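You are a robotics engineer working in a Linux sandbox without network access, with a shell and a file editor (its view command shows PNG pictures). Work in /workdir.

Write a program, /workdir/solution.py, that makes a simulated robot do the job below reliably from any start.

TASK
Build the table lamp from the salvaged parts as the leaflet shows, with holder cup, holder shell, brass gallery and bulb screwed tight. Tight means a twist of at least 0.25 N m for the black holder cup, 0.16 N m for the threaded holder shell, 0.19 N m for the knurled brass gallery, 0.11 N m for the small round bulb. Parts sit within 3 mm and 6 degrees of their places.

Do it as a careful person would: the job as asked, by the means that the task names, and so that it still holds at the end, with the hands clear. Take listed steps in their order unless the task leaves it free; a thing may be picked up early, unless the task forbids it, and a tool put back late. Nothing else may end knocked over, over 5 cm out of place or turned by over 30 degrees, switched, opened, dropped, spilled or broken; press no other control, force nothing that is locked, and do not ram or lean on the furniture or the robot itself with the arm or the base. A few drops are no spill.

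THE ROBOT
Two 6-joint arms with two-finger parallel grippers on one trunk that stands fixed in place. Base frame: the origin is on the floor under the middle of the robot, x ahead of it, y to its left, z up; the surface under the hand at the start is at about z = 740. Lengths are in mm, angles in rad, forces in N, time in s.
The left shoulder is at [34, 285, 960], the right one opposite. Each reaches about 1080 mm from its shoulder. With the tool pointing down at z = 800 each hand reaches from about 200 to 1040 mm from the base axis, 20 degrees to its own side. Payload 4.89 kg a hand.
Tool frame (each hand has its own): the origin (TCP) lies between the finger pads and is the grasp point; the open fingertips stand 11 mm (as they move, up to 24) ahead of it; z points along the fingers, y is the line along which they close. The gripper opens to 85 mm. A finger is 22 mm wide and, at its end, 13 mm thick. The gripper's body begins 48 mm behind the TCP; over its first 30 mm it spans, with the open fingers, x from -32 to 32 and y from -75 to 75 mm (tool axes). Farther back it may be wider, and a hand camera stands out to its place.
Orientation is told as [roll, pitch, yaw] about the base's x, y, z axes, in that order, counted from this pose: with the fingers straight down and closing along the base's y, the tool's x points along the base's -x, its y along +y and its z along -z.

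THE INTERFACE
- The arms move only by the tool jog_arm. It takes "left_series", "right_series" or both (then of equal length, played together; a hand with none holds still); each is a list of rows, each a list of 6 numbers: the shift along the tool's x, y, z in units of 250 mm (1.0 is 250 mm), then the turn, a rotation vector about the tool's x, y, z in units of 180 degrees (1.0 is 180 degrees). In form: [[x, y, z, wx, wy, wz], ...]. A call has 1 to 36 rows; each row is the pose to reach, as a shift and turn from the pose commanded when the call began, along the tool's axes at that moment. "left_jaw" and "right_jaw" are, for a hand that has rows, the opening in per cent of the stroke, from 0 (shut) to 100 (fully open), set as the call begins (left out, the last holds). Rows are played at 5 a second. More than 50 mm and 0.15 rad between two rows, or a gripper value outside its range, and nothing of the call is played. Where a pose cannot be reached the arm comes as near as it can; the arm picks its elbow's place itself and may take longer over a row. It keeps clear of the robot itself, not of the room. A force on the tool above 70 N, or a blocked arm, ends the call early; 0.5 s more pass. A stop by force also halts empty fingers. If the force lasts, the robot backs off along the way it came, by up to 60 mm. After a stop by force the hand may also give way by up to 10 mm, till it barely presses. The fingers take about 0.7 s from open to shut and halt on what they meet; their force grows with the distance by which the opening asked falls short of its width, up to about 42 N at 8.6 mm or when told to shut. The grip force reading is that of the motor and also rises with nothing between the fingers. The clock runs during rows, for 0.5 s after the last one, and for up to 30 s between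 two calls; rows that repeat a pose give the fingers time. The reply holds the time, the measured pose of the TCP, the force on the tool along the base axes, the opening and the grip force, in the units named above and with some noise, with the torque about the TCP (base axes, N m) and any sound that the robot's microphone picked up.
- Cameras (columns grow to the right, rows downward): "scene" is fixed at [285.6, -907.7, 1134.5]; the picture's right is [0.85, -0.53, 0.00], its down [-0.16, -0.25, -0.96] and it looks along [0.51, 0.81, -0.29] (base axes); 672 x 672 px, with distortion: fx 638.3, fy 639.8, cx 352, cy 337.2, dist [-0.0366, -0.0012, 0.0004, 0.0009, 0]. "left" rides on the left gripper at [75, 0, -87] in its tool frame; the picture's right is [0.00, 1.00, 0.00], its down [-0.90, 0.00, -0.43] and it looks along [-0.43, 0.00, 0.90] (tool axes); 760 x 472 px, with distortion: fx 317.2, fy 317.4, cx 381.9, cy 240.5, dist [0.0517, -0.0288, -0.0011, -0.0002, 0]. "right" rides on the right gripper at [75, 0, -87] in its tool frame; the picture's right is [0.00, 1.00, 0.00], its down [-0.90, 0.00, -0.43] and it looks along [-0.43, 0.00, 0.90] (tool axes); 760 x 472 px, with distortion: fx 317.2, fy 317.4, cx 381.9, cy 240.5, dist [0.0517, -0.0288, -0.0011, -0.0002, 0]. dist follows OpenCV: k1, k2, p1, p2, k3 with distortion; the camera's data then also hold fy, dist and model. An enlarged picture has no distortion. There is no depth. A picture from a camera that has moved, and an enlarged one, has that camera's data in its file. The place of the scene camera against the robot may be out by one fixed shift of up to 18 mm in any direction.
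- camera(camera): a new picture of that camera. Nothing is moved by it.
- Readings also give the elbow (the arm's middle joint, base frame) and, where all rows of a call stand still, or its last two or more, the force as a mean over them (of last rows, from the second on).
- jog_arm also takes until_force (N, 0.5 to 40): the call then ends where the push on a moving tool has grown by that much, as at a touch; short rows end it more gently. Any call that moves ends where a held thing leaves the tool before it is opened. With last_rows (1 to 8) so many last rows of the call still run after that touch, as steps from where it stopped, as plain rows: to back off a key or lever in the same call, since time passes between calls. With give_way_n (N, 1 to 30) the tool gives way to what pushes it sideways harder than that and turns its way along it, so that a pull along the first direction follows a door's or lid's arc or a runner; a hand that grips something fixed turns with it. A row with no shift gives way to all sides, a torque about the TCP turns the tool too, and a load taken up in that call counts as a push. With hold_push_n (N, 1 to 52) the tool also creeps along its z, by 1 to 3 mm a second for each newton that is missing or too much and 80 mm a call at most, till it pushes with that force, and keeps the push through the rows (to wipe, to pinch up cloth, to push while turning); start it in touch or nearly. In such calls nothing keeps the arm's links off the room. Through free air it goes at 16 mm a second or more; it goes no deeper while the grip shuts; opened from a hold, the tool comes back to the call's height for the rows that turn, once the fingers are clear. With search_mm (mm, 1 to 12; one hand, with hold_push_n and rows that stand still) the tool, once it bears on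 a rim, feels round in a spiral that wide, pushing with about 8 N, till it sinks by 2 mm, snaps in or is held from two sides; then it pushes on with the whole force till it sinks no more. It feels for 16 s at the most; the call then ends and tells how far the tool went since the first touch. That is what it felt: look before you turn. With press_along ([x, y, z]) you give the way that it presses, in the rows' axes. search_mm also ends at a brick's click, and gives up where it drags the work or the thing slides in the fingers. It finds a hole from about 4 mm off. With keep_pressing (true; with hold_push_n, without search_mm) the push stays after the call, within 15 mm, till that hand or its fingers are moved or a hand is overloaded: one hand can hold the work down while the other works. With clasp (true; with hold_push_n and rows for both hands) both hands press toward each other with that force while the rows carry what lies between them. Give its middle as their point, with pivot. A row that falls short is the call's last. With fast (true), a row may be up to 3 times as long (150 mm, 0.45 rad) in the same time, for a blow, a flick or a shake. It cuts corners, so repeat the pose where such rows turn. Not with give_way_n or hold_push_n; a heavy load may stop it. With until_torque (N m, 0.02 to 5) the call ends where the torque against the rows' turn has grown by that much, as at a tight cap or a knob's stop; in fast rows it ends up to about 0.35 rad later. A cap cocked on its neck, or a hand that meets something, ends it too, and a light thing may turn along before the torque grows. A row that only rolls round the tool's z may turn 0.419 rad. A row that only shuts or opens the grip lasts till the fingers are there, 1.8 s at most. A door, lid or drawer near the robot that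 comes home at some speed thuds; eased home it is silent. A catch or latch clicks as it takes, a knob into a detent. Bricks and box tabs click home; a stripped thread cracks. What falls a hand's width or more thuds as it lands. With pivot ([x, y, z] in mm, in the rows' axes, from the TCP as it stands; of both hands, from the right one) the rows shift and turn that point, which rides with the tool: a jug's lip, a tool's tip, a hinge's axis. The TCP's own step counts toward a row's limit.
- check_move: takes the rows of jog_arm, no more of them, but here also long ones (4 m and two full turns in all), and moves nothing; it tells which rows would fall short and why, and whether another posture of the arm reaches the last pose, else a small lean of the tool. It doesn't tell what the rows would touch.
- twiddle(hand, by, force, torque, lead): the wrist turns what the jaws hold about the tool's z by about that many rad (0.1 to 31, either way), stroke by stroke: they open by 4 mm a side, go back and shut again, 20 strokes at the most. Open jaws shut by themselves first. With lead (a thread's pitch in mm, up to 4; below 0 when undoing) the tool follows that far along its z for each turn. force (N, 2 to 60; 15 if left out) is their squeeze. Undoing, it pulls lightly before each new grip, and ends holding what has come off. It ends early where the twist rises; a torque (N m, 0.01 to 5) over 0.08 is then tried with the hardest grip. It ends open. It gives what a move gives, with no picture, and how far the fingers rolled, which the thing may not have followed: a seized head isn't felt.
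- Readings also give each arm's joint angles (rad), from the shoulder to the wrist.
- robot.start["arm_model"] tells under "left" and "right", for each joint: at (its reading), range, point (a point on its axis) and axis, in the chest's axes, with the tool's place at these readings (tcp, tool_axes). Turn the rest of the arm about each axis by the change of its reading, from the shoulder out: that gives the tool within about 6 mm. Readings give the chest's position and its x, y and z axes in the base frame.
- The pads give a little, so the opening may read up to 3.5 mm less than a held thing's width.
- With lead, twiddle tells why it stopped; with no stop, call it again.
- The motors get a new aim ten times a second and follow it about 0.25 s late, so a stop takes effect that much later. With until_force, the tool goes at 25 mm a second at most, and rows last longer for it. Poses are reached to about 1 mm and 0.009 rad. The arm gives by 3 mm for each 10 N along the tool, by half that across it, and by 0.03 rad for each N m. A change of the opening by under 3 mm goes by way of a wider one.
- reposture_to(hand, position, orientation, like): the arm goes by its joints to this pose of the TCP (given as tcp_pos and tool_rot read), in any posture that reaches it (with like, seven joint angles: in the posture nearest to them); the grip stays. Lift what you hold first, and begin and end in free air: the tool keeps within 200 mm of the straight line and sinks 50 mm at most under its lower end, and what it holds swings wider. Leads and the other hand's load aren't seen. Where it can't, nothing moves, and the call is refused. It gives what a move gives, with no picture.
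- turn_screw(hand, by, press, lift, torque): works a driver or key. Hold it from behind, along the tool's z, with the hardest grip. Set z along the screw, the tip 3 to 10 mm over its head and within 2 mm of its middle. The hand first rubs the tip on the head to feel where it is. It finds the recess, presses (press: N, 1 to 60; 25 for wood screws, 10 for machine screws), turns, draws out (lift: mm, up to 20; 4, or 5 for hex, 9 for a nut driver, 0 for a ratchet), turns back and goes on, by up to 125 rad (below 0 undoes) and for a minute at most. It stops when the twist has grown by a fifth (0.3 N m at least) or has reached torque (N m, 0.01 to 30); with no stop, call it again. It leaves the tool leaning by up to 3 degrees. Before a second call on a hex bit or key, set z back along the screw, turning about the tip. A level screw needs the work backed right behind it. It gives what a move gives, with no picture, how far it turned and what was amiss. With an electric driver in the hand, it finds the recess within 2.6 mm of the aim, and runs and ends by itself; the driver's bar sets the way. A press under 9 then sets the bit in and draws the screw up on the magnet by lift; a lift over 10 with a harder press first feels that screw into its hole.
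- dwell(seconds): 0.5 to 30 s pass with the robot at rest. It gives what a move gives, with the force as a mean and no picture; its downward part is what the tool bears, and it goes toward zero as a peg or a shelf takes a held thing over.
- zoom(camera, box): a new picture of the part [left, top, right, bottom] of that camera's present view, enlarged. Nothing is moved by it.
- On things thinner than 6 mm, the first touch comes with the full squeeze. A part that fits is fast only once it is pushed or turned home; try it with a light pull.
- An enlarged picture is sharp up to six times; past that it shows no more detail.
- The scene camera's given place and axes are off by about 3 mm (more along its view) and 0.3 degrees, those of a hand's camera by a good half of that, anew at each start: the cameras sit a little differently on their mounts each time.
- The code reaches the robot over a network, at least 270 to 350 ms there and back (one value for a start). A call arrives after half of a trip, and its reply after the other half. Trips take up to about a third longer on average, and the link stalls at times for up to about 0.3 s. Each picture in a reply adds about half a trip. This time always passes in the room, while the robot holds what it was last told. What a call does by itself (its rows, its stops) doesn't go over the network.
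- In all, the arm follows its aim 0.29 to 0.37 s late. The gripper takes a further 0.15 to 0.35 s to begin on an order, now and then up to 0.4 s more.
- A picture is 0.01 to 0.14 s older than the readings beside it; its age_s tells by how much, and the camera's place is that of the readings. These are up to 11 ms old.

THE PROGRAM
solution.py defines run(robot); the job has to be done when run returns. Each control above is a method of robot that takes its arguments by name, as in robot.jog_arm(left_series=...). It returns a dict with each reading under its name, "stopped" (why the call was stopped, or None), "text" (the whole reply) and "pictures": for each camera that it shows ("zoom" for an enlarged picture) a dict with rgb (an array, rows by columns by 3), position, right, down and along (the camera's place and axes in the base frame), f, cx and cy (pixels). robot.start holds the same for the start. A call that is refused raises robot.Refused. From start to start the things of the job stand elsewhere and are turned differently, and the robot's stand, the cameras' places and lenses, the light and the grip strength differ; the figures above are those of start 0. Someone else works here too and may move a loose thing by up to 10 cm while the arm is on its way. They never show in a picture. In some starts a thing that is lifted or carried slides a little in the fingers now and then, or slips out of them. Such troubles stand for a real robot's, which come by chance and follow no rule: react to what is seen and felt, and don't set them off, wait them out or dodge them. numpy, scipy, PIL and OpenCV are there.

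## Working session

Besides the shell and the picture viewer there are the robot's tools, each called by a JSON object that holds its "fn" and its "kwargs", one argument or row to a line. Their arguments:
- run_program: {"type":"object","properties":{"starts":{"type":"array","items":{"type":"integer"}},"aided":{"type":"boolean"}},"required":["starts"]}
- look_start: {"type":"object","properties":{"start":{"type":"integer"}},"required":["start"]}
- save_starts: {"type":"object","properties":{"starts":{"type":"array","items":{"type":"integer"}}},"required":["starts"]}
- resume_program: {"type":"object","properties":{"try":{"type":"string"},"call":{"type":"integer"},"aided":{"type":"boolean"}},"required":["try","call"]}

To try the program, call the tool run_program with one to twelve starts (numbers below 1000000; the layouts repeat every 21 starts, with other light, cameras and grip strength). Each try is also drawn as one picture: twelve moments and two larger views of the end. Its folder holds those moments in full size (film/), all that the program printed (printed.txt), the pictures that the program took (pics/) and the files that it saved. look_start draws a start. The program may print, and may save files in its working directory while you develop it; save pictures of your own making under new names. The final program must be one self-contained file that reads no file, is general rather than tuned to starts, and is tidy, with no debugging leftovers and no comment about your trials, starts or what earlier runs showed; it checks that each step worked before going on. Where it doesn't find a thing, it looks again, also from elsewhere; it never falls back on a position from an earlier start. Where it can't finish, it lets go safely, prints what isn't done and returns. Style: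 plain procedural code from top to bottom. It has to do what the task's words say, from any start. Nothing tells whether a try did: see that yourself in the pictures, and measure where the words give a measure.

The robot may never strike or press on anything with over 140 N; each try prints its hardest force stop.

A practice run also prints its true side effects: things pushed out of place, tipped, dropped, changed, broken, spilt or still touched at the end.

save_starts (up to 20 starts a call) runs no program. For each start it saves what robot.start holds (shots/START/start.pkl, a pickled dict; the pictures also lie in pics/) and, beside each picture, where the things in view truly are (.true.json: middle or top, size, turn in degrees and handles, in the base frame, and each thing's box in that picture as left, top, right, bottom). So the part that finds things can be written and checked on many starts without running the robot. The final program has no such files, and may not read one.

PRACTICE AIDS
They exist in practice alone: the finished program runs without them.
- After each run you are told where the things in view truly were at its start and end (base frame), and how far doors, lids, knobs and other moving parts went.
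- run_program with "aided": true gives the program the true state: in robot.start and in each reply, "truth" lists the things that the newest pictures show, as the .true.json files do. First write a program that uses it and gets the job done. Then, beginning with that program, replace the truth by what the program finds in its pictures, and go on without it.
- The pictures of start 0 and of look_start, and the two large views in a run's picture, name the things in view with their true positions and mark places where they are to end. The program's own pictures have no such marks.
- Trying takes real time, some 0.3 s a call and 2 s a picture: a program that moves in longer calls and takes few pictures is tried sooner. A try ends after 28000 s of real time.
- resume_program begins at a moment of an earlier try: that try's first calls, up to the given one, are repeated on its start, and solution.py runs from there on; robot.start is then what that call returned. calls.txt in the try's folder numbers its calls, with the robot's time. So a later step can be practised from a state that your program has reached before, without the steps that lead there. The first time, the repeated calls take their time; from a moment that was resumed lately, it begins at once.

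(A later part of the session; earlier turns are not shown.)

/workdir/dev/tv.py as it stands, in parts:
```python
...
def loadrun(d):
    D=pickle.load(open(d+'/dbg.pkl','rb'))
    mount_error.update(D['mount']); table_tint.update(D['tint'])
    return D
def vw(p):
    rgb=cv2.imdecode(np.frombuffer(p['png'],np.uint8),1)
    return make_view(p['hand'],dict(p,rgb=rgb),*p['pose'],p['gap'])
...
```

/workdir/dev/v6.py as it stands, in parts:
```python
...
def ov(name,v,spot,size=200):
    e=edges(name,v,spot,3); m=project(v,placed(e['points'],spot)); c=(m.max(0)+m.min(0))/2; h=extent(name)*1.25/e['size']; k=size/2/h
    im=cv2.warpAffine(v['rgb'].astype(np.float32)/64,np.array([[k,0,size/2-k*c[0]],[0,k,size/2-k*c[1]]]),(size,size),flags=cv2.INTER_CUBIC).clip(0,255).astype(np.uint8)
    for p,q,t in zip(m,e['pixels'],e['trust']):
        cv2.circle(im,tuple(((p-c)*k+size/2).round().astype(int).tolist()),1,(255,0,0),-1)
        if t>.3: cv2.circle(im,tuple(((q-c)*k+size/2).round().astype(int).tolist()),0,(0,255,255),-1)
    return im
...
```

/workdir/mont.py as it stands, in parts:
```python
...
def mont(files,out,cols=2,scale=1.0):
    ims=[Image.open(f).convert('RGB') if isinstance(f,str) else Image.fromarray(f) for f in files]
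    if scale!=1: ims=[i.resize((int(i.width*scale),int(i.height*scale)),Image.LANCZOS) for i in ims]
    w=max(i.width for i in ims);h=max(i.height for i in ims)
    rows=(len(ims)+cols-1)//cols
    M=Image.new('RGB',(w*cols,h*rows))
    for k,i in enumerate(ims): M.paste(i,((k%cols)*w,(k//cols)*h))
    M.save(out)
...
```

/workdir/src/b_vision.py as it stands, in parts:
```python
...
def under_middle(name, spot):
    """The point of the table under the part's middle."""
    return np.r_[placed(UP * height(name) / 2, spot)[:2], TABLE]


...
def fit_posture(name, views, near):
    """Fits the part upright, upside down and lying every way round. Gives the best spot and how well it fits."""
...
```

{"fn": "run_program", "kwargs": {
  "starts": [111,112,113],
  "aided": true
}}

```text
start 111: the program ran to its end; ended at 1843 s after 781 calls; force stops 0; side effects: none; picture: runs/016_start111/film.png
truly, at the start (base frame, mm): cast iron lamp base middle [728.0, -23.0, 816.0], turned -22.0 degrees; brass foot cup middle [694.0, 335.0, 746.0], turned -80.0 degrees; turned oak barrel middle [710.0, -373.0, 752.0], turned -171.0 degrees; brown reel insulator middle [707.0, 220.0, 754.0], turned 157.0 degrees; white porcelain disc middle [662.0, -190.0, 747.0], turned 2.0 degrees; green glazed ball middle [994.0, -60.0, 754.0], turned -121.0 degrees; brass neck sleeve middle [916.0, -92.0, 747.0], turned -111.0 degrees; porcelain holder insert middle [721.0, -486.0, 753.0], turned -155.0 degrees; cream glass shade middle [852.0, -243.0, 780.0], turned 95.0 degrees; black holder cup middle [758.0, -196.0, 754.0], turned 78.0 degrees; threaded holder shell middle [806.0, 157.0, 759.0], turned -137.0 degrees; knurled brass gallery middle [888.0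, -373.0, 748.0], turned 8.0 degrees; small round bulb middle [863.0, 54.0, 776.0], turned 38.0 degrees
truly, at the end (base frame, mm): cast iron lamp base middle [728.0, -23.0, 816.0], turned -22.0 degrees; brass foot cup middle [728.0, -25.0, 768.0], turned 82.0 degrees; turned oak barrel middle [727.0, -25.0, 786.0], turned 15.0 degrees; brown reel insulator middle [727.0, -25.0, 812.0], turned 99.0 degrees; white porcelain disc middle [728.0, -25.0, 833.0], turned -70.0 degrees; green glazed ball middle [727.0, -26.0, 854.0], turned 34.0 degrees; brass neck sleeve middle [727.0, -26.0, 875.0], turned -50.0 degrees; porcelain holder insert middle [820.0, -79.0, 755.0], turned -20.0 degrees; cream glass shade middle [875.0, -235.0, 769.0], turned -160.0 degrees; black holder cup middle [728.0, -25.0, 896.0], turned -165.0 degrees; threaded holder shell middle [798.0, 160.0, 762.0], turned 9.0 degrees; knurled brass gallery middle [857.0, -407.0, 748.0], turned 129.0 degrees; small round bulb middle [871.0, 53.0, 759.0], turned 171.0 degrees; wooden bulb stand middle [930.0, 90.0, 751.0], turned -90.0 degrees; lamp leaflet middle [1157.0, -151.0, 873.0], turned -96.0 degrees
Trying again: there is no clear way for the right arm
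Trying again: there is no clear way for the right arm
Trying again: there is no clear way for the right arm
Trying again: there is no clear way for the right arm
Trying again: there is no clear way for the right arm
Trying again: there is no clear way for the right arm
Trying again: there is no clear way for the right arm
Trying again: there is no clear way for the right arm
Trying again: there is no clear way for the right arm
Trying again: there is no clear way for the right arm
Trying again: there is no clear way for the right arm
Trying again: there is no clear way for the right arm
Trying again: there is no clear way for the right arm
Trying again: there is no clear way for the right arm
Trying again: there is no clear way for the right arm
Trying again: there is no clear way for the right arm
Stopped: too many tries with the insert. Not done: insert, shell, gallery, bulb, shade.
EXC RuntimeError('there is no clear way for the right arm')
MB 277 built 7 sim 1843 real 3271

start 112: the program ran to its end; ended at 2574 s after 1043 calls; force stops 0; side effects: none; picture: runs/016_start112/film.png
truly, at the start (base frame, mm): cast iron lamp base middle [856.0, 96.0, 816.0], turned -77.0 degrees; brass foot cup middle [749.0, 244.0, 746.0], turned -141.0 degrees; turned oak barrel middle [704.0, -227.0, 752.0], turned -141.0 degrees; brown reel insulator middle [892.0, 435.0, 754.0], turned -87.0 degrees; white porcelain disc middle [1024.0, 24.0, 747.0], turned -51.0 degrees; green glazed ball middle [1025.0, -69.0, 754.0], turned -136.0 degrees; brass neck sleeve middle [729.0, -43.0, 747.0], turned 51.0 degrees; porcelain holder insert middle [861.0, -229.0, 753.0], turned 80.0 degrees; cream glass shade middle [928.0, -85.0, 780.0], turned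 -22.0 degrees; black holder cup middle [793.0, -308.0, 754.0], turned -20.0 degrees; threaded holder shell middle [735.0, 363.0, 759.0], turned 22.0 degrees; knurled brass gallery middle [790.0, -177.0, 748.0], turned -4.0 degrees; small round bulb middle [927.0, 258.0, 776.0], turned -118.0 degrees
truly, at the end (base frame, mm): cast iron lamp base middle [803.0, 41.0, 816.0], turned -86.0 degrees; brass foot cup middle [801.0, 40.0, 768.0], turned 130.0 degrees; turned oak barrel middle [801.0, 40.0, 786.0], turned 167.0 degrees; brown reel insulator middle [801.0, 40.0, 812.0], turned 14.0 degrees; white porcelain disc middle [801.0, 42.0, 833.0], turned 43.0 degrees; green glazed ball middle [801.0, 40.0, 854.0], turned -152.0 degrees; brass neck sleeve middle [801.0, 41.0, 875.0], turned 45.0 degrees; porcelain holder insert middle [801.0, 41.0, 905.0], turned 177.0 degrees; cream glass shade middle [864.0, -102.0, 780.0], turned -137.0 degrees; black holder cup middle [801.0, 41.0, 896.0], turned 162.0 degrees; threaded holder shell middle [801.0, 41.0, 923.0], turned 162.0 degrees; knurled brass gallery middle [801.0, 41.0, 927.0], turned -57.0 degrees; small round bulb middle [842.0, 122.0, 759.0], turned 18.0 degrees
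Stopped: the bulb is out of reach. Not done: bulb, shade.
MB 198 built 10 sim 2574 real 5141

start 113: the program ran to its end; ended at 3091 s after 1186 calls; force stops 0; side effects: none; picture: runs/016_start113/film.png
truly, at the start (base frame, mm): cast iron lamp base middle [761.0, -30.0, 816.0], turned 4.0 degrees; brass foot cup middle [735.0, 292.0, 746.0], turned -49.0 degrees; turned oak barrel middle [704.0, -155.0, 752.0], turned 94.0 degrees; brown reel insulator middle [923.0, 282.0, 754.0], turned 96.0 degrees; white porcelain disc middle [616.0, 85.0, 747.0], turned -29.0 degrees; green glazed ball middle [650.0, -4.0, 754.0], turned -68.0 degrees; brass neck sleeve middle [938.0, 23.0, 747.0], turned -177.0 degrees; porcelain holder insert middle [618.0, -243.0, 753.0], turned 59.0 degrees; cream glass shade middle [790.0, -181.0, 780.0], turned -122.0 degrees; black holder cup middle [882.0, -88.0, 754.0], turned -85.0 degrees; threaded holder shell middle [783.0, 97.0, 759.0], turned -122.0 degrees; knurled brass gallery middle [639.0, -398.0, 748.0], turned -82.0 degrees; small round bulb middle [944.0, 186.0, 776.0], turned 134.0 degrees; wooden bulb stand middle [880.0, 90.0, 751.0], turned -90.0 degrees
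truly, at the end (base frame, mm): cast iron lamp base middle [761.0, -30.0, 816.0], turned 4.0 degrees; brass foot cup middle [762.0, -32.0, 768.0], turned 32.0 degrees; turned oak barrel middle [761.0, -32.0, 786.0], turned 44.0 degrees; brown reel insulator middle [761.0, -33.0, 812.0], turned 112.0 degrees; white porcelain disc middle [761.0, -32.0, 833.0], turned -5.0 degrees; green glazed ball middle [761.0, -32.0, 854.0], turned -96.0 degrees; brass neck sleeve middle [761.0, -33.0, 875.0], turned -35.0 degrees; porcelain holder insert middle [761.0, -33.0, 905.0], turned -169.0 degrees; cream glass shade middle [787.0, -176.0, 769.0], turned 160.0 degrees; black holder cup middle [761.0, -32.0, 896.0], turned -108.0 degrees; threaded holder shell middle [801.0, 81.0, 759.0], turned -125.0 degrees; knurled brass gallery middle [671.0, -383.0, 748.0], turned 69.0 degrees; small round bulb middle [945.0, 161.0, 758.0], turned -152.0 degrees
Stopped: can't find the shell. Not done: shell, gallery, bulb, shade.
MB 221 built 8 sim 3091 real 5654
```

```bash
cd /workdir; for s in 111 112 113; do echo == $s; grep -E "> stand_up|< fit_posture|< plan_righting|< close_on False|EXC|> survey|< seen_on_lamp True" runs/016_start$s/log.txt | awk '/stand_up/{on=1} on' | sed 's/  */ /g' | cut -c1-120 | uniq -f1 | head -90 | awk '{printf "%s%s", ($0 ~ /stand_up/ ? "\n" : " | "), $0} END {print ""}' | sed 's/[0-9.]* < fit_posture/FP/g; s/[0-9.]* < plan_righting/PR/g; s/[0-9.]* < seen_on_lamp True/ON/g'; done
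```

```text
== 111

 530.5 > stand_up (foot cup)  |  FP ([716.4 365.3 753.1 180. -0. 0. ], 0.99) |  PR (-47.97, left, [724.7 361.3 764.6 154. -40. ])
 606.5 > stand_up (foot cup)  |  FP ([705.6 115.1 739.7 -0.1 -0. 0. ], 0.97) |  ON
 690.6 > stand_up (barrel)  |  FP ([ 703.4 -353.3 759.7 -20.9 87.7 -4.8], 0.96) |  PR (19.72, right, [ 725.1 -349.4 774.7 -169.6 -25. ])
 739.2 > stand_up (barrel)  |  FP ([ 721.4 -258.6 739.3 2.4 -3. -2.6], 0.89) |  ON
 821.2 > stand_up (reel)  |  FP ([707.3 244.2 766.3 38.8 -79.9 -6.8], 0.80) |  PR (35.73, left, [685.6 235.6 778.5 21.6 -35. ])
 880.4 > stand_up (reel)  |  FP ([740.5 99.3 740.2 0.5 0.2 1.5], 0.94) |  ON
 942.0 > stand_up (disc)  |  FP ([ 687.5 -198.6 760.3 -15.1 -90.4 -14.9], 0.78) |  PR (35.66, left, [ 665.3 -190.9 773.4 -19.1 -35. ])
1007.4 > stand_up (disc)  | FP ([ 721.3 -140.7 740. -0.3 0.5 0.2], 0.88) | ON
1077.3 > stand_up (ball)  | FP ([956.4 -29.3 739.9 0.9 -0.5 -0. ], 0.98) | ON
1151.2 > stand_up (sleeve)  | FP ([ 924.3 -106.9 751.1 -88. -13.9 -9. ], 0.99) | PR (-15.86, right, [923.7 -96. 769.1 -86.7 10. ])
1213.8 > stand_up (sleeve)  | FP ([ 960.5 -123.3 740. -0.2 0.1 0.1], 1.00) | ON
1278.6 > stand_up (holder cup)  | FP ([ 760.7 -210.8 760.1 -90.2 0.4 0.4], 0.81) | PR (14.87, right, [ 762.3 -184.6 773.4 -100. -35. ])
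1326.0 > stand_up (holder cup)  | FP ([ 803.2 -121.7 740.3 -0.3 -0.8 0.5], 0.84) | ON
1465.1 > stand_up (insert)  | FP ([ 725. -467.6 755.3 86.1 -26.7 -3.9], 0.87) | PR (36.89, right, [ 712.8 -501.5 769.5 70.3 -35. ])
1525.3 > stand_up (insert)  | FP ([ 761.2 -238.7 740.1 20.8 -3.8 0.6], 0.61) | PR (9.58, right, [ 756.1 -238.6 778.6 110.1 35. ])
1594.4 > stand_up (insert)  | FP ([ 849.4 -212.5 756.9 -11. 93.4 11.5], 0.21) | 1633.2 > survey (0) 
1694.1 > stand_up (insert)  | FP ([ 769.3 -118.1 754.4 -6.5 93.3 7.8], 0.57) | PR (-11.41, right, [ 799.5 -114.1 769.7 179.1 -15. ])
1782.5 > stand_up (insert)  | 1791.7 EXC RuntimeError('there is no clear way for the right arm') 
1799.0 > stand_up (insert)  | 1799.0 EXC RuntimeError('there is no clear way for the right arm') 
1801.7 > stand_up (insert)  | 1801.7 EXC RuntimeError('there is no clear way for the right arm') 
1804.4 > stand_up (insert)  | 1804.4 EXC RuntimeError('there is no clear way for the right arm') 
1807.2 > stand_up (insert)  | 1807.2 EXC RuntimeError('there is no clear way for the right arm') 
1809.9 > stand_up (insert)  | 1809.9 EXC RuntimeError('there is no clear way for the right arm') 
1812.5 > stand_up (insert)  | 1812.5 EXC RuntimeError('there is no clear way for the right arm') 
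1815.1 > stand_up (insert)  | 1815.1 EXC RuntimeError('there is no clear way for the right arm') 
1817.8 > stand_up (insert)  | 1817.8 EXC RuntimeError('there is no clear way for the right arm') 
1820.4 > stand_up (insert)  | 1820.4 EXC RuntimeError('there is no clear way for the right arm') 
1823.0 > stand_up (insert)  | 1823.0 EXC RuntimeError('there is no clear way for the right arm') 
1825.6 > stand_up (insert)  | 1825.6 EXC RuntimeError('there is no clear way for the right arm') 
1828.3 > stand_up (insert)  | 1828.3 EXC RuntimeError('there is no clear way for the right arm') 
1831.0 > stand_up (insert)  | 1831.0 EXC RuntimeError('there is no clear way for the right arm') 
1833.7 > stand_up (insert)  | 1833.7 EXC RuntimeError('there is no clear way for the right arm') 
1836.4 > stand_up (insert)  | 1836.4 EXC RuntimeError('there is no clear way for the right arm') 
== 112

 474.3 > stand_up (foot cup)  |  FP ([710.9 243.5 752.4 179.8 -0.3 -0.2], 0.99) |  PR (-47.76, left, [706.7 235.3 764.6 62.7 -40. ])
 544.4 > stand_up (foot cup)  |  FP ([731.4 146.7 740. -0.1 -0. 0.4], 0.97) |  ON
 648.9 > stand_up (barrel)  |  FP ([ 716.7 -209.4 759.1 88.8 6.3 5.5], 0.94) |  PR (32.20, right, [ 719.9 -233.6 772.9 97.6 -35. ])
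 701.9 > stand_up (barrel)  |  FP ([ 741.4 -100.9 738.7 -2.8 -6.9 -0.7], 0.87) |  ON
 776.8 > stand_up (reel)  |  FP ([886.1 445.1 767.3 -23.6 85.9 -19.9], 0.79) |  PR (4.40, left, [903.7 445.7 782.1 177.8 -10. ])
 845.7 > stand_up (reel)  |  FP ([823.3 225.3 740.8 0.5 0.3 1.7], 0.93) |  ON
 913.2 > stand_up (disc)  |  FP ([1015.1 23.1 760. 74.5 51.4 7.5], 1.00) |  PR (-47.71, left, [1017.3 20.4 772.5 129.4 40. ])
 973.4 > stand_up (disc)  | FP ([769.1 -88.5 740.4 0.2 -0.5 0.1], 0.90) | ON
1054.5 > stand_up (shade)  | FP ([887.2 -58.6 769.3 62.8 67.2 4. ], 0.77) | PR (-18.72, right, [931.1 -96.1 780.3 139.5 10. ])
1152.7 > stand_up (ball)  | FP ([970.9 1.3 739.8 0.5 0.3 0.5], 0.98) | ON
1238.4 > stand_up (sleeve)  | FP ([712.5 -46.2 751.4 -80.3 39.6 6.7], 0.99) | PR (4.71, left, [ 720. -27.5 768.4 -112. -20. ])
1281.7 > stand_up (sleeve)  | FP ([740.9 -40.2 740.8 0.6 0.2 0.5], 0.72) | ON
1338.5 > stand_up (holder cup)  | FP ([ 800.6 -286.2 760. 85.4 -20. 2.3], 0.86) | PR (34.68, right, [ 795.3 -312. 774.1 78.3 -35. ])
1396.1 > stand_up (holder cup)  | FP ([758.2 -99.3 739.6 -0.3 0.1 -0.5], 0.86) | ON
1553.1 > stand_up (insert)  | FP ([ 870.4 -228.4 754.9 -61.2 -66.3 3.6], 0.82) | PR (7.13, right, [ 845. -206.8 770.6 -40.4 -25. ])
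1617.4 > stand_up (insert)  | FP ([ 763.2 -133. 753. -85.2 -23.1 1.4], 0.69) | PR (18.50, left, [753.2 -98.4 768. -74. -35. ])
1681.0 > stand_up (insert)  | FP ([771.3 -51.7 755.4 51. -74.1 7.3], 0.58) | PR (36.91, left, [743.4 -74.4 769.7 39.2 -35. ])
1737.0 > stand_up (insert)  | FP ([786. -54.8 756.3 -78.4 -44.9 -0.1], 0.36) | 1770.9 > survey (0) 
1826.4 > stand_up (insert)  | FP ([784. -40.6 741.2 0.2 -0.5 0.3], 0.57) | ON
1955.7 > stand_up (shell)  | FP ([721.5 354.2 764.9 -34. 89. 12.4], 0.88) | PR (36.99, left, [ 754.1 372.3 775. -150.9 -40. ])
2018.9 > stand_up (shell)  | FP ([761.2 179.9 740.7 0.2 -0.1 -0.8], 0.85) | ON
2155.0 > stand_up (gallery)  | FP ([ 774.9 -183.7 756.6 180.2 -0. -0.4], 0.93) | PR (-47.77, left, [ 767.1 -179.8 763.9 -26.2 -40. ])
2232.5 > stand_up (gallery)  | FP ([ 739.1 -131.9 740. 0.6 0.8 -1. ], 0.91) | ON
2376.6 > stand_up (bulb)  | FP ([936.4 313.1 752.5 75.3 -20.5 0. ], 0.81) | PR (27.85, left, [924. 267.3 776.2 74.8 -20. ])
2433.5 > stand_up (bulb)  | FP ([824.4 153.5 752.8 68.4 38.5 -0.6], 0.52) | 2480.7 > survey (0) 
2544.1 > stand_up (bulb)  | 2544.1 EXC LookupError('the bulb is out of reach') Traceback (most recent call last):
== 113

 522.6 > stand_up (foot cup)  |  FP ([758.7 282.9 752.6 179.6 1. -0.4], 0.98) |  PR (-47.52, left, [753.9 275. 764.6 58.9 -40. ])
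 580.8 > stand_up (foot cup)  |  FP ([772.7 203.3 739.3 -0.1 0.2 0.6], 0.96) |  ON
 660.6 > stand_up (barrel)  |  FP ([ 707. -169.9 759.6 -77.5 -46.2 0.5], 0.89) |  PR (26.29, left, [ 694.9 -150. 773.8 -58.9 -30. ])
 722.2 > stand_up (barrel)  |  FP ([ 700.4 -140. 738.9 -0.5 -6.6 -1. ], 0.76) |  ON
 805.2 > stand_up (reel)  |  FP ([913.7 266.7 765.8 -88.4 8.4 -6.2], 0.90) |  PR (35.77, left, [917.5 289.8 778.1 -99.3 -35. ])
 858.5 > stand_up (reel)  |  FP ([839.4 159.3 739.8 1.3 -0.6 0.6], 0.91) |  ON
 926.2 > stand_up (disc)  |  FP ([623.6 74.3 760. -47.3 -78.5 -25. ], 0.87) |  PR (36.38, left, [607.6 91.4 773.3 -47.1 -35. ])
 981.9 > stand_up (disc)  | FP ([699.5 58.9 740.2 -0.2 0.7 0.5], 0.93) | ON
1040.0 > stand_up (ball)  | FP ([610.8 -4.4 739.6 0.6 0.3 0.3], 0.97) | ON
1104.6 > stand_up (sleeve)  | FP ([934.4 13.3 750.6 -87.6 19.9 3.2], 0.93) | PR (-40.09, right, [ 935.3 18.2 768.2 -100.8 30. ])
1172.5 > stand_up (sleeve)  | FP ([ 935.5 -113.1 739.5 -0.1 0.1 0.1], 0.94) | ON
1251.0 > stand_up (holder cup)  | FP ([873.4 -66.9 760.3 87.2 21.8 -1.3], 0.79) | PR (-1.01, right, [877.3 -83.4 776.6 103.2 0. ])
1317.9 > stand_up (holder cup)  | FP ([880.1 -47.3 739.3 0.4 0.9 0.3], 0.80) | ON
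1480.5 > stand_up (insert)  | FP ([ 611.5 -230. 754.9 76.2 53.1 8. ], 0.84) | PR (34.74, right, [ 635.4 -258.5 767. 130. -40. ])
1548.5 > stand_up (insert)  | FP ([571.1 68.2 753.6 0.2 -90. 0.3], 0.14) | 1595.2 > survey (0) 
1648.7 > stand_up (insert)  | FP ([572.1 -13.3 753.7 -20.8 -85.8 2.1], 0.17) | 1724.3 > survey (0) 
1778.1 > stand_up (insert)  | FP ([ 700.2 -121.5 765.6 181. 0.2 -5.2], 0.56) | PR (-48.28, left, [ 687.3 -125.6 766.3 22.1 -45. ])
1886.5 > stand_up (insert)  | FP ([ 708.9 -104. 755.1 67.1 -61.2 4.6], 0.58) | PR (28.59, left, [ 686.1 -131.8 769. 50.6 -35. ])
1946.3 > stand_up (insert)  | FP ([ 699.9 -119.9 739.3 2. -2.1 0.5], 0.57) | ON
2021.4 > stand_up (shell)  | FP ([794.7 87.1 764.2 -77. -59.7 13.4], 0.74) | PR (34.88, left, [767.6 112.6 773.3 -43.3 -40. ])
2091.4 > stand_up (shell)  | FP ([799.6 80.8 739.7 0.8 -0.8 -1.2], 0.52) | 2132.2 > survey (0) 
2194.0 > stand_up (shell)  | FP ([1029.3 -174.3 742. -4.7 5.8 -0.7], 0.39) | 2260.7 > survey (0) 
2314.9 > stand_up (shell)  | FP ([702.5 6.1 761.1 40.9 71. -0.5], 0.29) | 2387.5 > survey (0) 
2441.2 > stand_up (shell)  | FP ([ 737. -29. 754.1 1.5 -117.7 1.5], 0.34) | 2510.6 > survey (0)  | 2564.2 > survey (-50)  | 2656.8 > survey (40) 
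2746.4 > stand_up (shell)  | FP ([821.7 -21. 762.2 57.4 -68.2 -7.5], 0.24) | 2815.6 > survey (0)  | 2869.6 > survey (-50)  | 2962.3 > survey (40)  | 3053.2 EXC LookupError("can't find the shell") Traceback (most recent call last):
```

```bash
cd /workdir; awk '$1>=1465 && $1<=1800' runs/016_start111/log.txt | sed 's/  */ /g' | grep -v "^[0-9.]* #[0-9]* [lr] [0-9][0-9] " | cut -c1-150 | head -120
```

```text
1465.1 #629 r 2 [728.3 -25.5 943. 171. 0.1] F [0.4 0. 0.9] Tz 0.0 gap 52.6 
1465.1 > fetch (insert) 
1465.1 > stand_up (insert) 
1469.3 #631 zoom right pic 126
1469.3 > find_parts ((insert), ({..})) {taken ([728.1 -24.9 740. ], [800. 160. 740.], [ 880. -380. 
1469.3 < find_parts {insert [ 720.2 -479.4 740. ]}
1475.4 #632 r 5 right_jaw=100.0 [ 753.7 -539.3 923. 120. -29.9] F [ 0.4 0.4 -0.2] Tz -0.01 gap 85.5 
1475.4 #633 zoom right pic 127
1482.3 #635 r 2 right_jaw=100.0 [ 653.4 -481. 922.5 -0.2 -29.8] F [-0.6 0.8 0.4] Tz -0.01 gap 85.5 
1482.3 #636 zoom right pic 128
1489.3 #638 r 2 right_jaw=100.0 [ 754.4 -421.2 920.6 -119.9 -29.9] F [-0.2 0. -0.2] Tz 0.0 gap 85.5 
1489.3 #639 zoom right pic 129
1489.3 > fit_posture (insert, ({..}, {..}, {..}), [ 720.2 -479.4 740. ]) 
1489.3 < fit_posture ([ 725. -467.6 755.3 86.1 -26.7 -3.9], 0.87)
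1489.3 > plan_righting (insert, [ 725. -467.6 755.3 86.1 -26.7 -3.9], 90.11) 
1489.3 < plan_righting (36.89, right, [ 712.8 -501.5 769.5 70.3 -35. ])
1502.5 #642 r 1 [ 713.3 -501.4 804.9 70.2 -35. ] F [ 0.1 0.1 -0.6] Tz 0.03 gap 48.2 
1502.5 > close_on (right, insert, [ 712.8 -501.5 769.5 70.3 -35. ], [ 725. -467.6 755.3], 90.11) 
1504.8 #643 r 1 until_force=8 [ 712.4 -501. 771.7 70. -35. ] F [0.3 0.4 0.3] Tz -0.01 gap 48.2 
1506.0 #644 r 1 [ 712.9 -502.3 769. 70.5 -35. ] F [0.1 0.3 0.3] Tz -0.01 gap 48.2 
1507.2 #645 r 1 [ 712. -501.7 769.1 70.5 -34.9] F [-0.4 0.4 0.4] Tz 0.02 gap 48.2 
1508.3 #646 r 1 [ 712.7 -502.3 769.1 70.1 -35. ] F [-0.4 -0.2 -0.6] Tz 0.01 gap 48.2 
1509.5 #647 r 1 [ 712.7 -502.2 770.1 70.2 -35. ] F [ 0.5 0.6 -0.7] Tz 0.02 gap 48.2 
1512.0 #648 r 1 right_jaw=0.0 [ 712.8 -502.3 770.2 70.2 -35.1] F [0.7 0.7 3. ] Tz 0.02 gap 29.8 
1512.0 < close_on True
1512.0 > set_down (([ 760. -240. 740.], [ 740. -240. 740.], [ 760. -220. 740.], [ 740. -220. 740.], [ 760. -260. 740.], [ 740. -260. 740.], [ 720. -24
1513.8 #649 r 2 [ 712.7 -501.8 785.2 70.5 -34.9] F [-0.6 -0.2 -0.5] Tz 0.01 gap 29.8 
1513.8 T insert [ 721. -479. 754.] tilt 90 yaw -19.0 inhand [-11.2 -0.3 26.3]
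1518.6 T insert [ 761. -241. 755.] tilt 0 yaw 45.0 inhand [-11.1 0.2 26.9]
1521.0 #651 r 8 until_force=6 [ 749.4 -230.7 777.2 139.8 55.2] F [-0.3 -0.2 0.9] Tz 0.01 gap 29.8 ose now lies on the row's line, as far along as the 
1521.0 T insert [ 761. -241. 740.] tilt 1 yaw 45.0 inhand [-11. 0.3 26.5]
1521.0 > let_go (right, insert, 766.00) 
1522.6 #652 r 1 right_jaw=49.53 [ 748.6 -230.4 777.1 139.8 55.1] F [ 0.4 0.3 -0.2] Tz -0.02 gap 42.4 
1524.1 #653 r 3 [ 720.6 -206.1 803. 139.9 55.2] F [-0.2 -0.5 0. ] Tz 0.01 gap 42.4 
1525.3 #654 r 1 [ 720.2 -206.9 801.9 140. 55.2] F [0.3 0.2 0.3] Tz 0.0 gap 42.4 
1525.3 > fetch (insert) 
1525.3 > stand_up (insert) 
1530.3 #656 zoom right pic 130
1530.3 > find_parts ((insert), ({..})) {taken ([728.1 -24.9 740. ], [800. 160. 740.], [ 880. -380. 
1530.3 < find_parts {insert [ 761.6 -242.7 740. ]}
1538.1 #657 r 5 right_jaw=100.0 [ 794.4 -299.6 921.6 119.6 -29.9] F [ 0. -0.4 0.1] Tz 0.0 gap 84.9 
1538.1 #658 zoom right pic 131
1545.1 #660 r 2 right_jaw=100.0 [ 694.6 -242.7 921.4 0.2 -30.2] F [-0.6 0.2 -0.5] Tz 0.01 gap 84.9 
1545.1 #661 zoom right pic 132
1550.6 #663 zoom right pic 133
1550.6 > fit_posture (insert, ({..}, {..}, {..}), [ 761.6 -242.7 740. ]) 
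1550.6 < fit_posture ([ 761.2 -238.7 740.1 20.8 -3.8 0.6], 0.61)
1550.6 > plan_righting (insert, [ 761.2 -238.7 740.1 20.8 -3.8 0.6], 21.15) 
1550.6 < plan_righting (9.58, right, [ 756.1 -238.6 778.6 110.1 35. ])
1565.4 #666 r 1 [ 755.2 -238.2 813.6 109.9 35. ] F [ 0.2 1. -0.6] Tz -0.01 gap 47.7 
1566.5 #667 r 1 [ 756.3 -238.9 813.9 110.3 34.9] F [ 0.2 -0.3 -0.6] Tz 0.01 gap 47.7 
1566.5 > close_on (right, insert, [ 756.1 -238.6 778.6 110.1 35. ], [ 761.2 -238.7 740.1], 21.15) 
1568.9 #668 r 1 until_force=8 [ 755.8 -237.6 781.4 110.2 35. ] F [ 0.5 -0.3 -0.6] Tz 0.0 gap 47.7 
1570.0 #669 r 1 [ 757.1 -239.1 778.8 110. 34.9] F [ 0.2 -0.4 0.7] Tz 0.03 gap 47.7 
1571.2 #670 r 1 [ 756.1 -238.5 778.6 110. 35.2] F [-0.3 -0.4 -0.8] Tz 0.03 gap 47.7 
1573.0 #671 r 1 right_jaw=0.0 [ 756. -238.4 778.7 110. 35.2] F [ 1.2 -0.5 0.6] Tz 0.0 gap 30.1 
1573.0 T insert [ 758. -243. 740.] tilt 0 yaw 45.0 inhand [-10.7 -0.3 23.9]
1573.0 < close_on True
1573.0 > set_down (([ 780. -120. 740.], [ 780. -140. 740.], [ 760. -140. 740.], [ 800. -120. 740.], [ 800. -140. 740.], [ 740. -140. 740.], [ 780. -16
1574.6 #672 r 2 [ 756.4 -239.8 792.9 110. 35.2] F [ 0.3 0.9 -0.3] Tz 0.0 gap 30.1 
1574.6 T insert [ 758. -244. 754.] tilt 0 yaw 45.0 inhand [-11.2 -0.1 23.8]
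1579.8 T insert [ 731. -228. 750.] tilt 35 yaw -50.0 inhand [-11.8 -0.6 23.2]
1585.0 T insert [ 714. -242. 751.] tilt 35 yaw 171.0 inhand [-11.9 0. 23.1]
1587.9 T insert [ 779. -123. 747.] tilt 21 yaw 174.0 inhand [-11.3 0.1 23.1]
1590.1 #676 r 8 until_force=6 [ 772.3 -134.2 779.8 -120. 56. ] F [1. 0. 0.8] Tz 0.02 gap 30.1 ose now lies on the row's line, as far along as the tool
1590.1 T insert [ 779. -123. 738.] tilt 21 yaw 174.0 inhand [-11.6 0.3 23.6]
1590.1 > let_go (right, insert, 766.00) 
1591.7 #677 r 1 right_jaw=49.53 [ 772.2 -134.2 779.8 -119.9 55.9] F [-0.1 0.2 0.4] Tz -0.04 gap 42.5 
1591.7 T insert [ 782. -115. 740.] tilt 0 yaw -171.0 inhand [-10.1 -1. 32.9]
1593.2 #678 r 3 [ 754.2 -166.4 804.1 -120. 56. ] F [ 0.8 0. -0.5] Tz -0.02 gap 42.5 
1594.4 #679 r 1 [ 753.6 -167. 804.9 -120. 56. ] F [-0.4 -0.8 0. ] Tz -0.04 gap 42.5 
1594.4 > fetch (insert) 
1594.4 > stand_up (insert) 
1601.0 #681 r 2 right_jaw=100.0 [757.2 -56.1 906.3 -70. -30.2] F [ 0.1 0.8 -0.1] Tz -0.03 gap 85.4 
1601.0 #682 zoom right pic 134
1601.0 > find_parts ((insert), ({..})) {taken ([728.1 -24.9 740. ], [800. 160. 740.], [ 880. -380. 
1601.0 < find_parts {insert [ 858. -209.3 740. ]}
1606.8 #683 r 8 right_jaw=100.0 [ 846.5 -143.2 923.5 -79.8 -29.7] F [ 0.6 -0.2 0.8] Tz 0.0 gap 85.4 
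1606.8 #684 zoom right pic 135
1611.5 #686 zoom right pic 136
1617.0 #688 zoom right pic 137
1617.0 > fit_posture (insert, ({..}, {..}, {..}), [ 858. -209.3 740. ]) 
1617.0 < fit_posture ([ 849.4 -212.5 756.9 -11. 93.4 11.5], 0.21)
1617.0 > seen_on_lamp (insert) 
1623.5 #689 r 9 right_jaw=100.0 [ 763.6 -82. 1069.9 119.9 -29.7] F [-0.2 0.5 1. ] Tz 0.03 gap 85.4 
1623.5 #690 zoom right pic 138
1623.5 fit insert [728.2 -24.8 898.6] moved [0. 0. 6.6] share 0.11 ERR [-53.8 90.2 158.6]
1629.0 #692 zoom right pic 139
1629.0 fit insert [728.1 -24.8 888.7] moved [ 0. 0. -3.3] share 0.09 ERR [-53.9 90.2 148.7]
1633.2 #694 zoom right pic 140
1633.2 fit insert [728.1 -24.9 891.1] moved [ 0. 0. -0.9] share 0.01 ERR [-53.9 90.1 151.1]
1633.2 < seen_on_lamp False
1633.2 > fetch (insert) 
1633.2 > survey (0) 
1644.7 #697 l 2 left_jaw=100.0 [ 779.2 239.5 1081.1 -129.8 30.1] F [ 0. 0. -0.3] Tz -0.01 gap 84.9 
1644.7 #698 camera left pic 141
1648.6 #700 camera left pic 142
1652.7 #702 camera left pic 143
1659.4 #704 l 1 left_jaw=100.0 [ 800.1 120.1 1080.1 130.1 30. ] F [ 0. -0.1 -0.4] Tz -0.01 gap 84.9 
1659.4 #705 camera left pic 144
1662.9 #707 camera left pic 145
1669.5 #709 l 1 left_jaw=100.0 [ 479.3 480.5 1100.1 0.1 0.2] F [-0.5 0.6 0. ] Tz -0.02 gap 84.9 
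1675.9 #711 r 2 right_jaw=100.0 [ 780.1 -239.8 1080.5 130. 30.2] F [ 0. 0.1 -1.2] Tz 0.03 gap 85.4 
1675.9 #712 camera right pic 146
1679.8 #714 camera right pic 147
1683.9 #716 camera right pic 148
1690.6 #718 r 1 right_jaw=100.0 [ 799.9 -120.3 1080.8 -130.1 29.9] F [0.6 0.4 0.2] Tz 0.03 gap 85.4 
1690.6 #719 camera right pic 149
1694.1 #721 camera right pic 150
1694.1 > find_parts ((base, insert, shell, gallery, bulb, shade), ({..}, {..}, {..}, {..}, {..}, {..}, {..}, {..}, {..}, {..})) 
1694.1 < find_parts {base [727.7 -24.8 740. ], bulb [871.3 53.6 740. ], gallery [ 858. -407.3 740. ], shell [798. 160. 740.], insert [ 782.6 -115.6 74
1694.1 > stand_up (insert) 
1728.5 #723 zoom right pic 151
1728.5 > find_parts ((insert), ({..})) {taken ([727.7 -24.8 740. ], [798. 160. 740.], [ 858. -407. 
1728.5 < find_parts {insert [ 782.2 -117.3 740. ]}
1733.5 #724 r 5 right_jaw=100.0 [758.4 -54.5 921. -69.9 -30.3] F [-0.3 -1.3 0.1] Tz 0.01 gap 85.4 
1733.5 #725 zoom right pic 152
1738.1 #727 zoom right pic 153
1743.7 #729 zoom right pic 154
1743.7 > fit_posture (insert, ({..}, {..}, {..}), [ 782.2 -117.3 740. ]) 
```

```bash
cd /workdir/dev; cat > v11.py <<'E'
exec(open('v6.py').read().split("if __name__")[0])
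n=sys.argv[1]; ims=[]; import itertools
for d in sys.argv[2:]:
    D=loadrun(d); P=[p for p in D['pics'] if p['ctx'] and p['ctx'][-1]==('stand_up',n)]
    groups=[]
    for k,p in enumerate(D['pics']):
        if p['ctx'] and p['ctx'][-1]==('stand_up',n):
            if p['f']<600: groups.append([])
            elif groups: groups[-1].append(p)
    for G in groups:
        if not G: continue
        V=[vw(p) for p in G]; T=G[-1]['T'][n]; near=G[-1]['spots'][n]
        s,sh=fit_posture(n,V,near); print(d[-3:],'t %.0f'%G[0]['time'],'near err',(near-T[0])[:2],'true tilt',T[1],'fit',s,'err',(under_middle(n,s)-T[0])[:2],'%.2f'%sh)
        ims+=[ov(n,v,s,170) for v in (V*3)[:3]]
mont(ims,'/tmp/a.png',9)
E
python3 v11.py insert ../runs/016_*
```

```text
111 t 1475 near err [0.22 0.58] true tilt 90 fit [ 725.14 -467.74  755.29   81.91  -38.59    7.17] err [0.56 0.1 ] 0.87
111 t 1538 near err [ 0.57 -1.67] true tilt 0 fit [ 760.56 -238.68  739.8    22.01   -1.67   -0.02] err [-0.82 -2.56] 0.61
111 t 1607 near err [ 75.98 -94.3 ] true tilt 0 fit [ 849.43 -211.76  757.58  -10.39   95.22    9.48] err [ 80.06 -93.96] 0.22
111 t 1734 near err [ 0.21 -2.3 ] true tilt 0 fit [ 769.3  -118.21  754.34   -6.9    92.59    7.68] err [ 0.12 -1.12] 0.58
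112 t 1574 near err [-0.21  1.26] true tilt 90 fit [ 870.36 -228.42  754.93  -61.16  -66.27    3.68] err [0.46 0.  ] 0.81
112 t 1633 near err [ 0.74 -1.34] true tilt 0 fit [ 762.95 -133.    752.93  -85.52  -22.2     0.36] err [-0.37 -0.43] 0.68
112 t 1691 near err [-1.  0.] true tilt 90 fit [771.24 -51.44 755.52  61.27 -66.59  -3.86] err [0.3  0.18] 0.57
112 t 1746 near err [-24. -19.] true tilt 0 fit [785.94 -54.69 756.28 -78.27 -44.49  -0.74] err [-4.39 -2.34] 0.38
112 t 1872 near err [-1.22  0.52] true tilt 0 fit [784.01 -40.59 741.22   0.17  -0.38   0.33] err [-0.08  0.37] 0.57
113 t 1492 near err [-0.53  1.56] true tilt 90 fit [ 611.07 -230.36  754.83   66.99   64.22   -1.79] err [0.87 0.09] 0.82
113 t 1562 near err [-132.37  183.52] true tilt 0 fit [571.36  57.38 754.93 -42.98 -77.85   1.85] err [-139.14  184.43] 0.08
113 t 1690 near err [-136.11  108.3 ] true tilt 0 fit [570.28  -7.19 754.95  39.16 -81.52  -7.39] err [-140.86  109.16] 0.17
113 t 1820 near err [-1.58 -0.77] true tilt 0 fit [ 700.23 -121.48  765.59  181.05    0.02   -5.49] err [ 0.44 -0.22] 0.56
113 t 1901 near err [-2. -6.] true tilt 90 fit [ 708.93 -103.95  755.18   67.24  -61.13    4.57] err [-1.31 -0.01] 0.58
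113 t 1961 near err [0. 0.] true tilt 0 fit [ 699.76 -120.1   739.37    1.38   -1.58    0.38] err [-0.6  -0.41] 0.58
```

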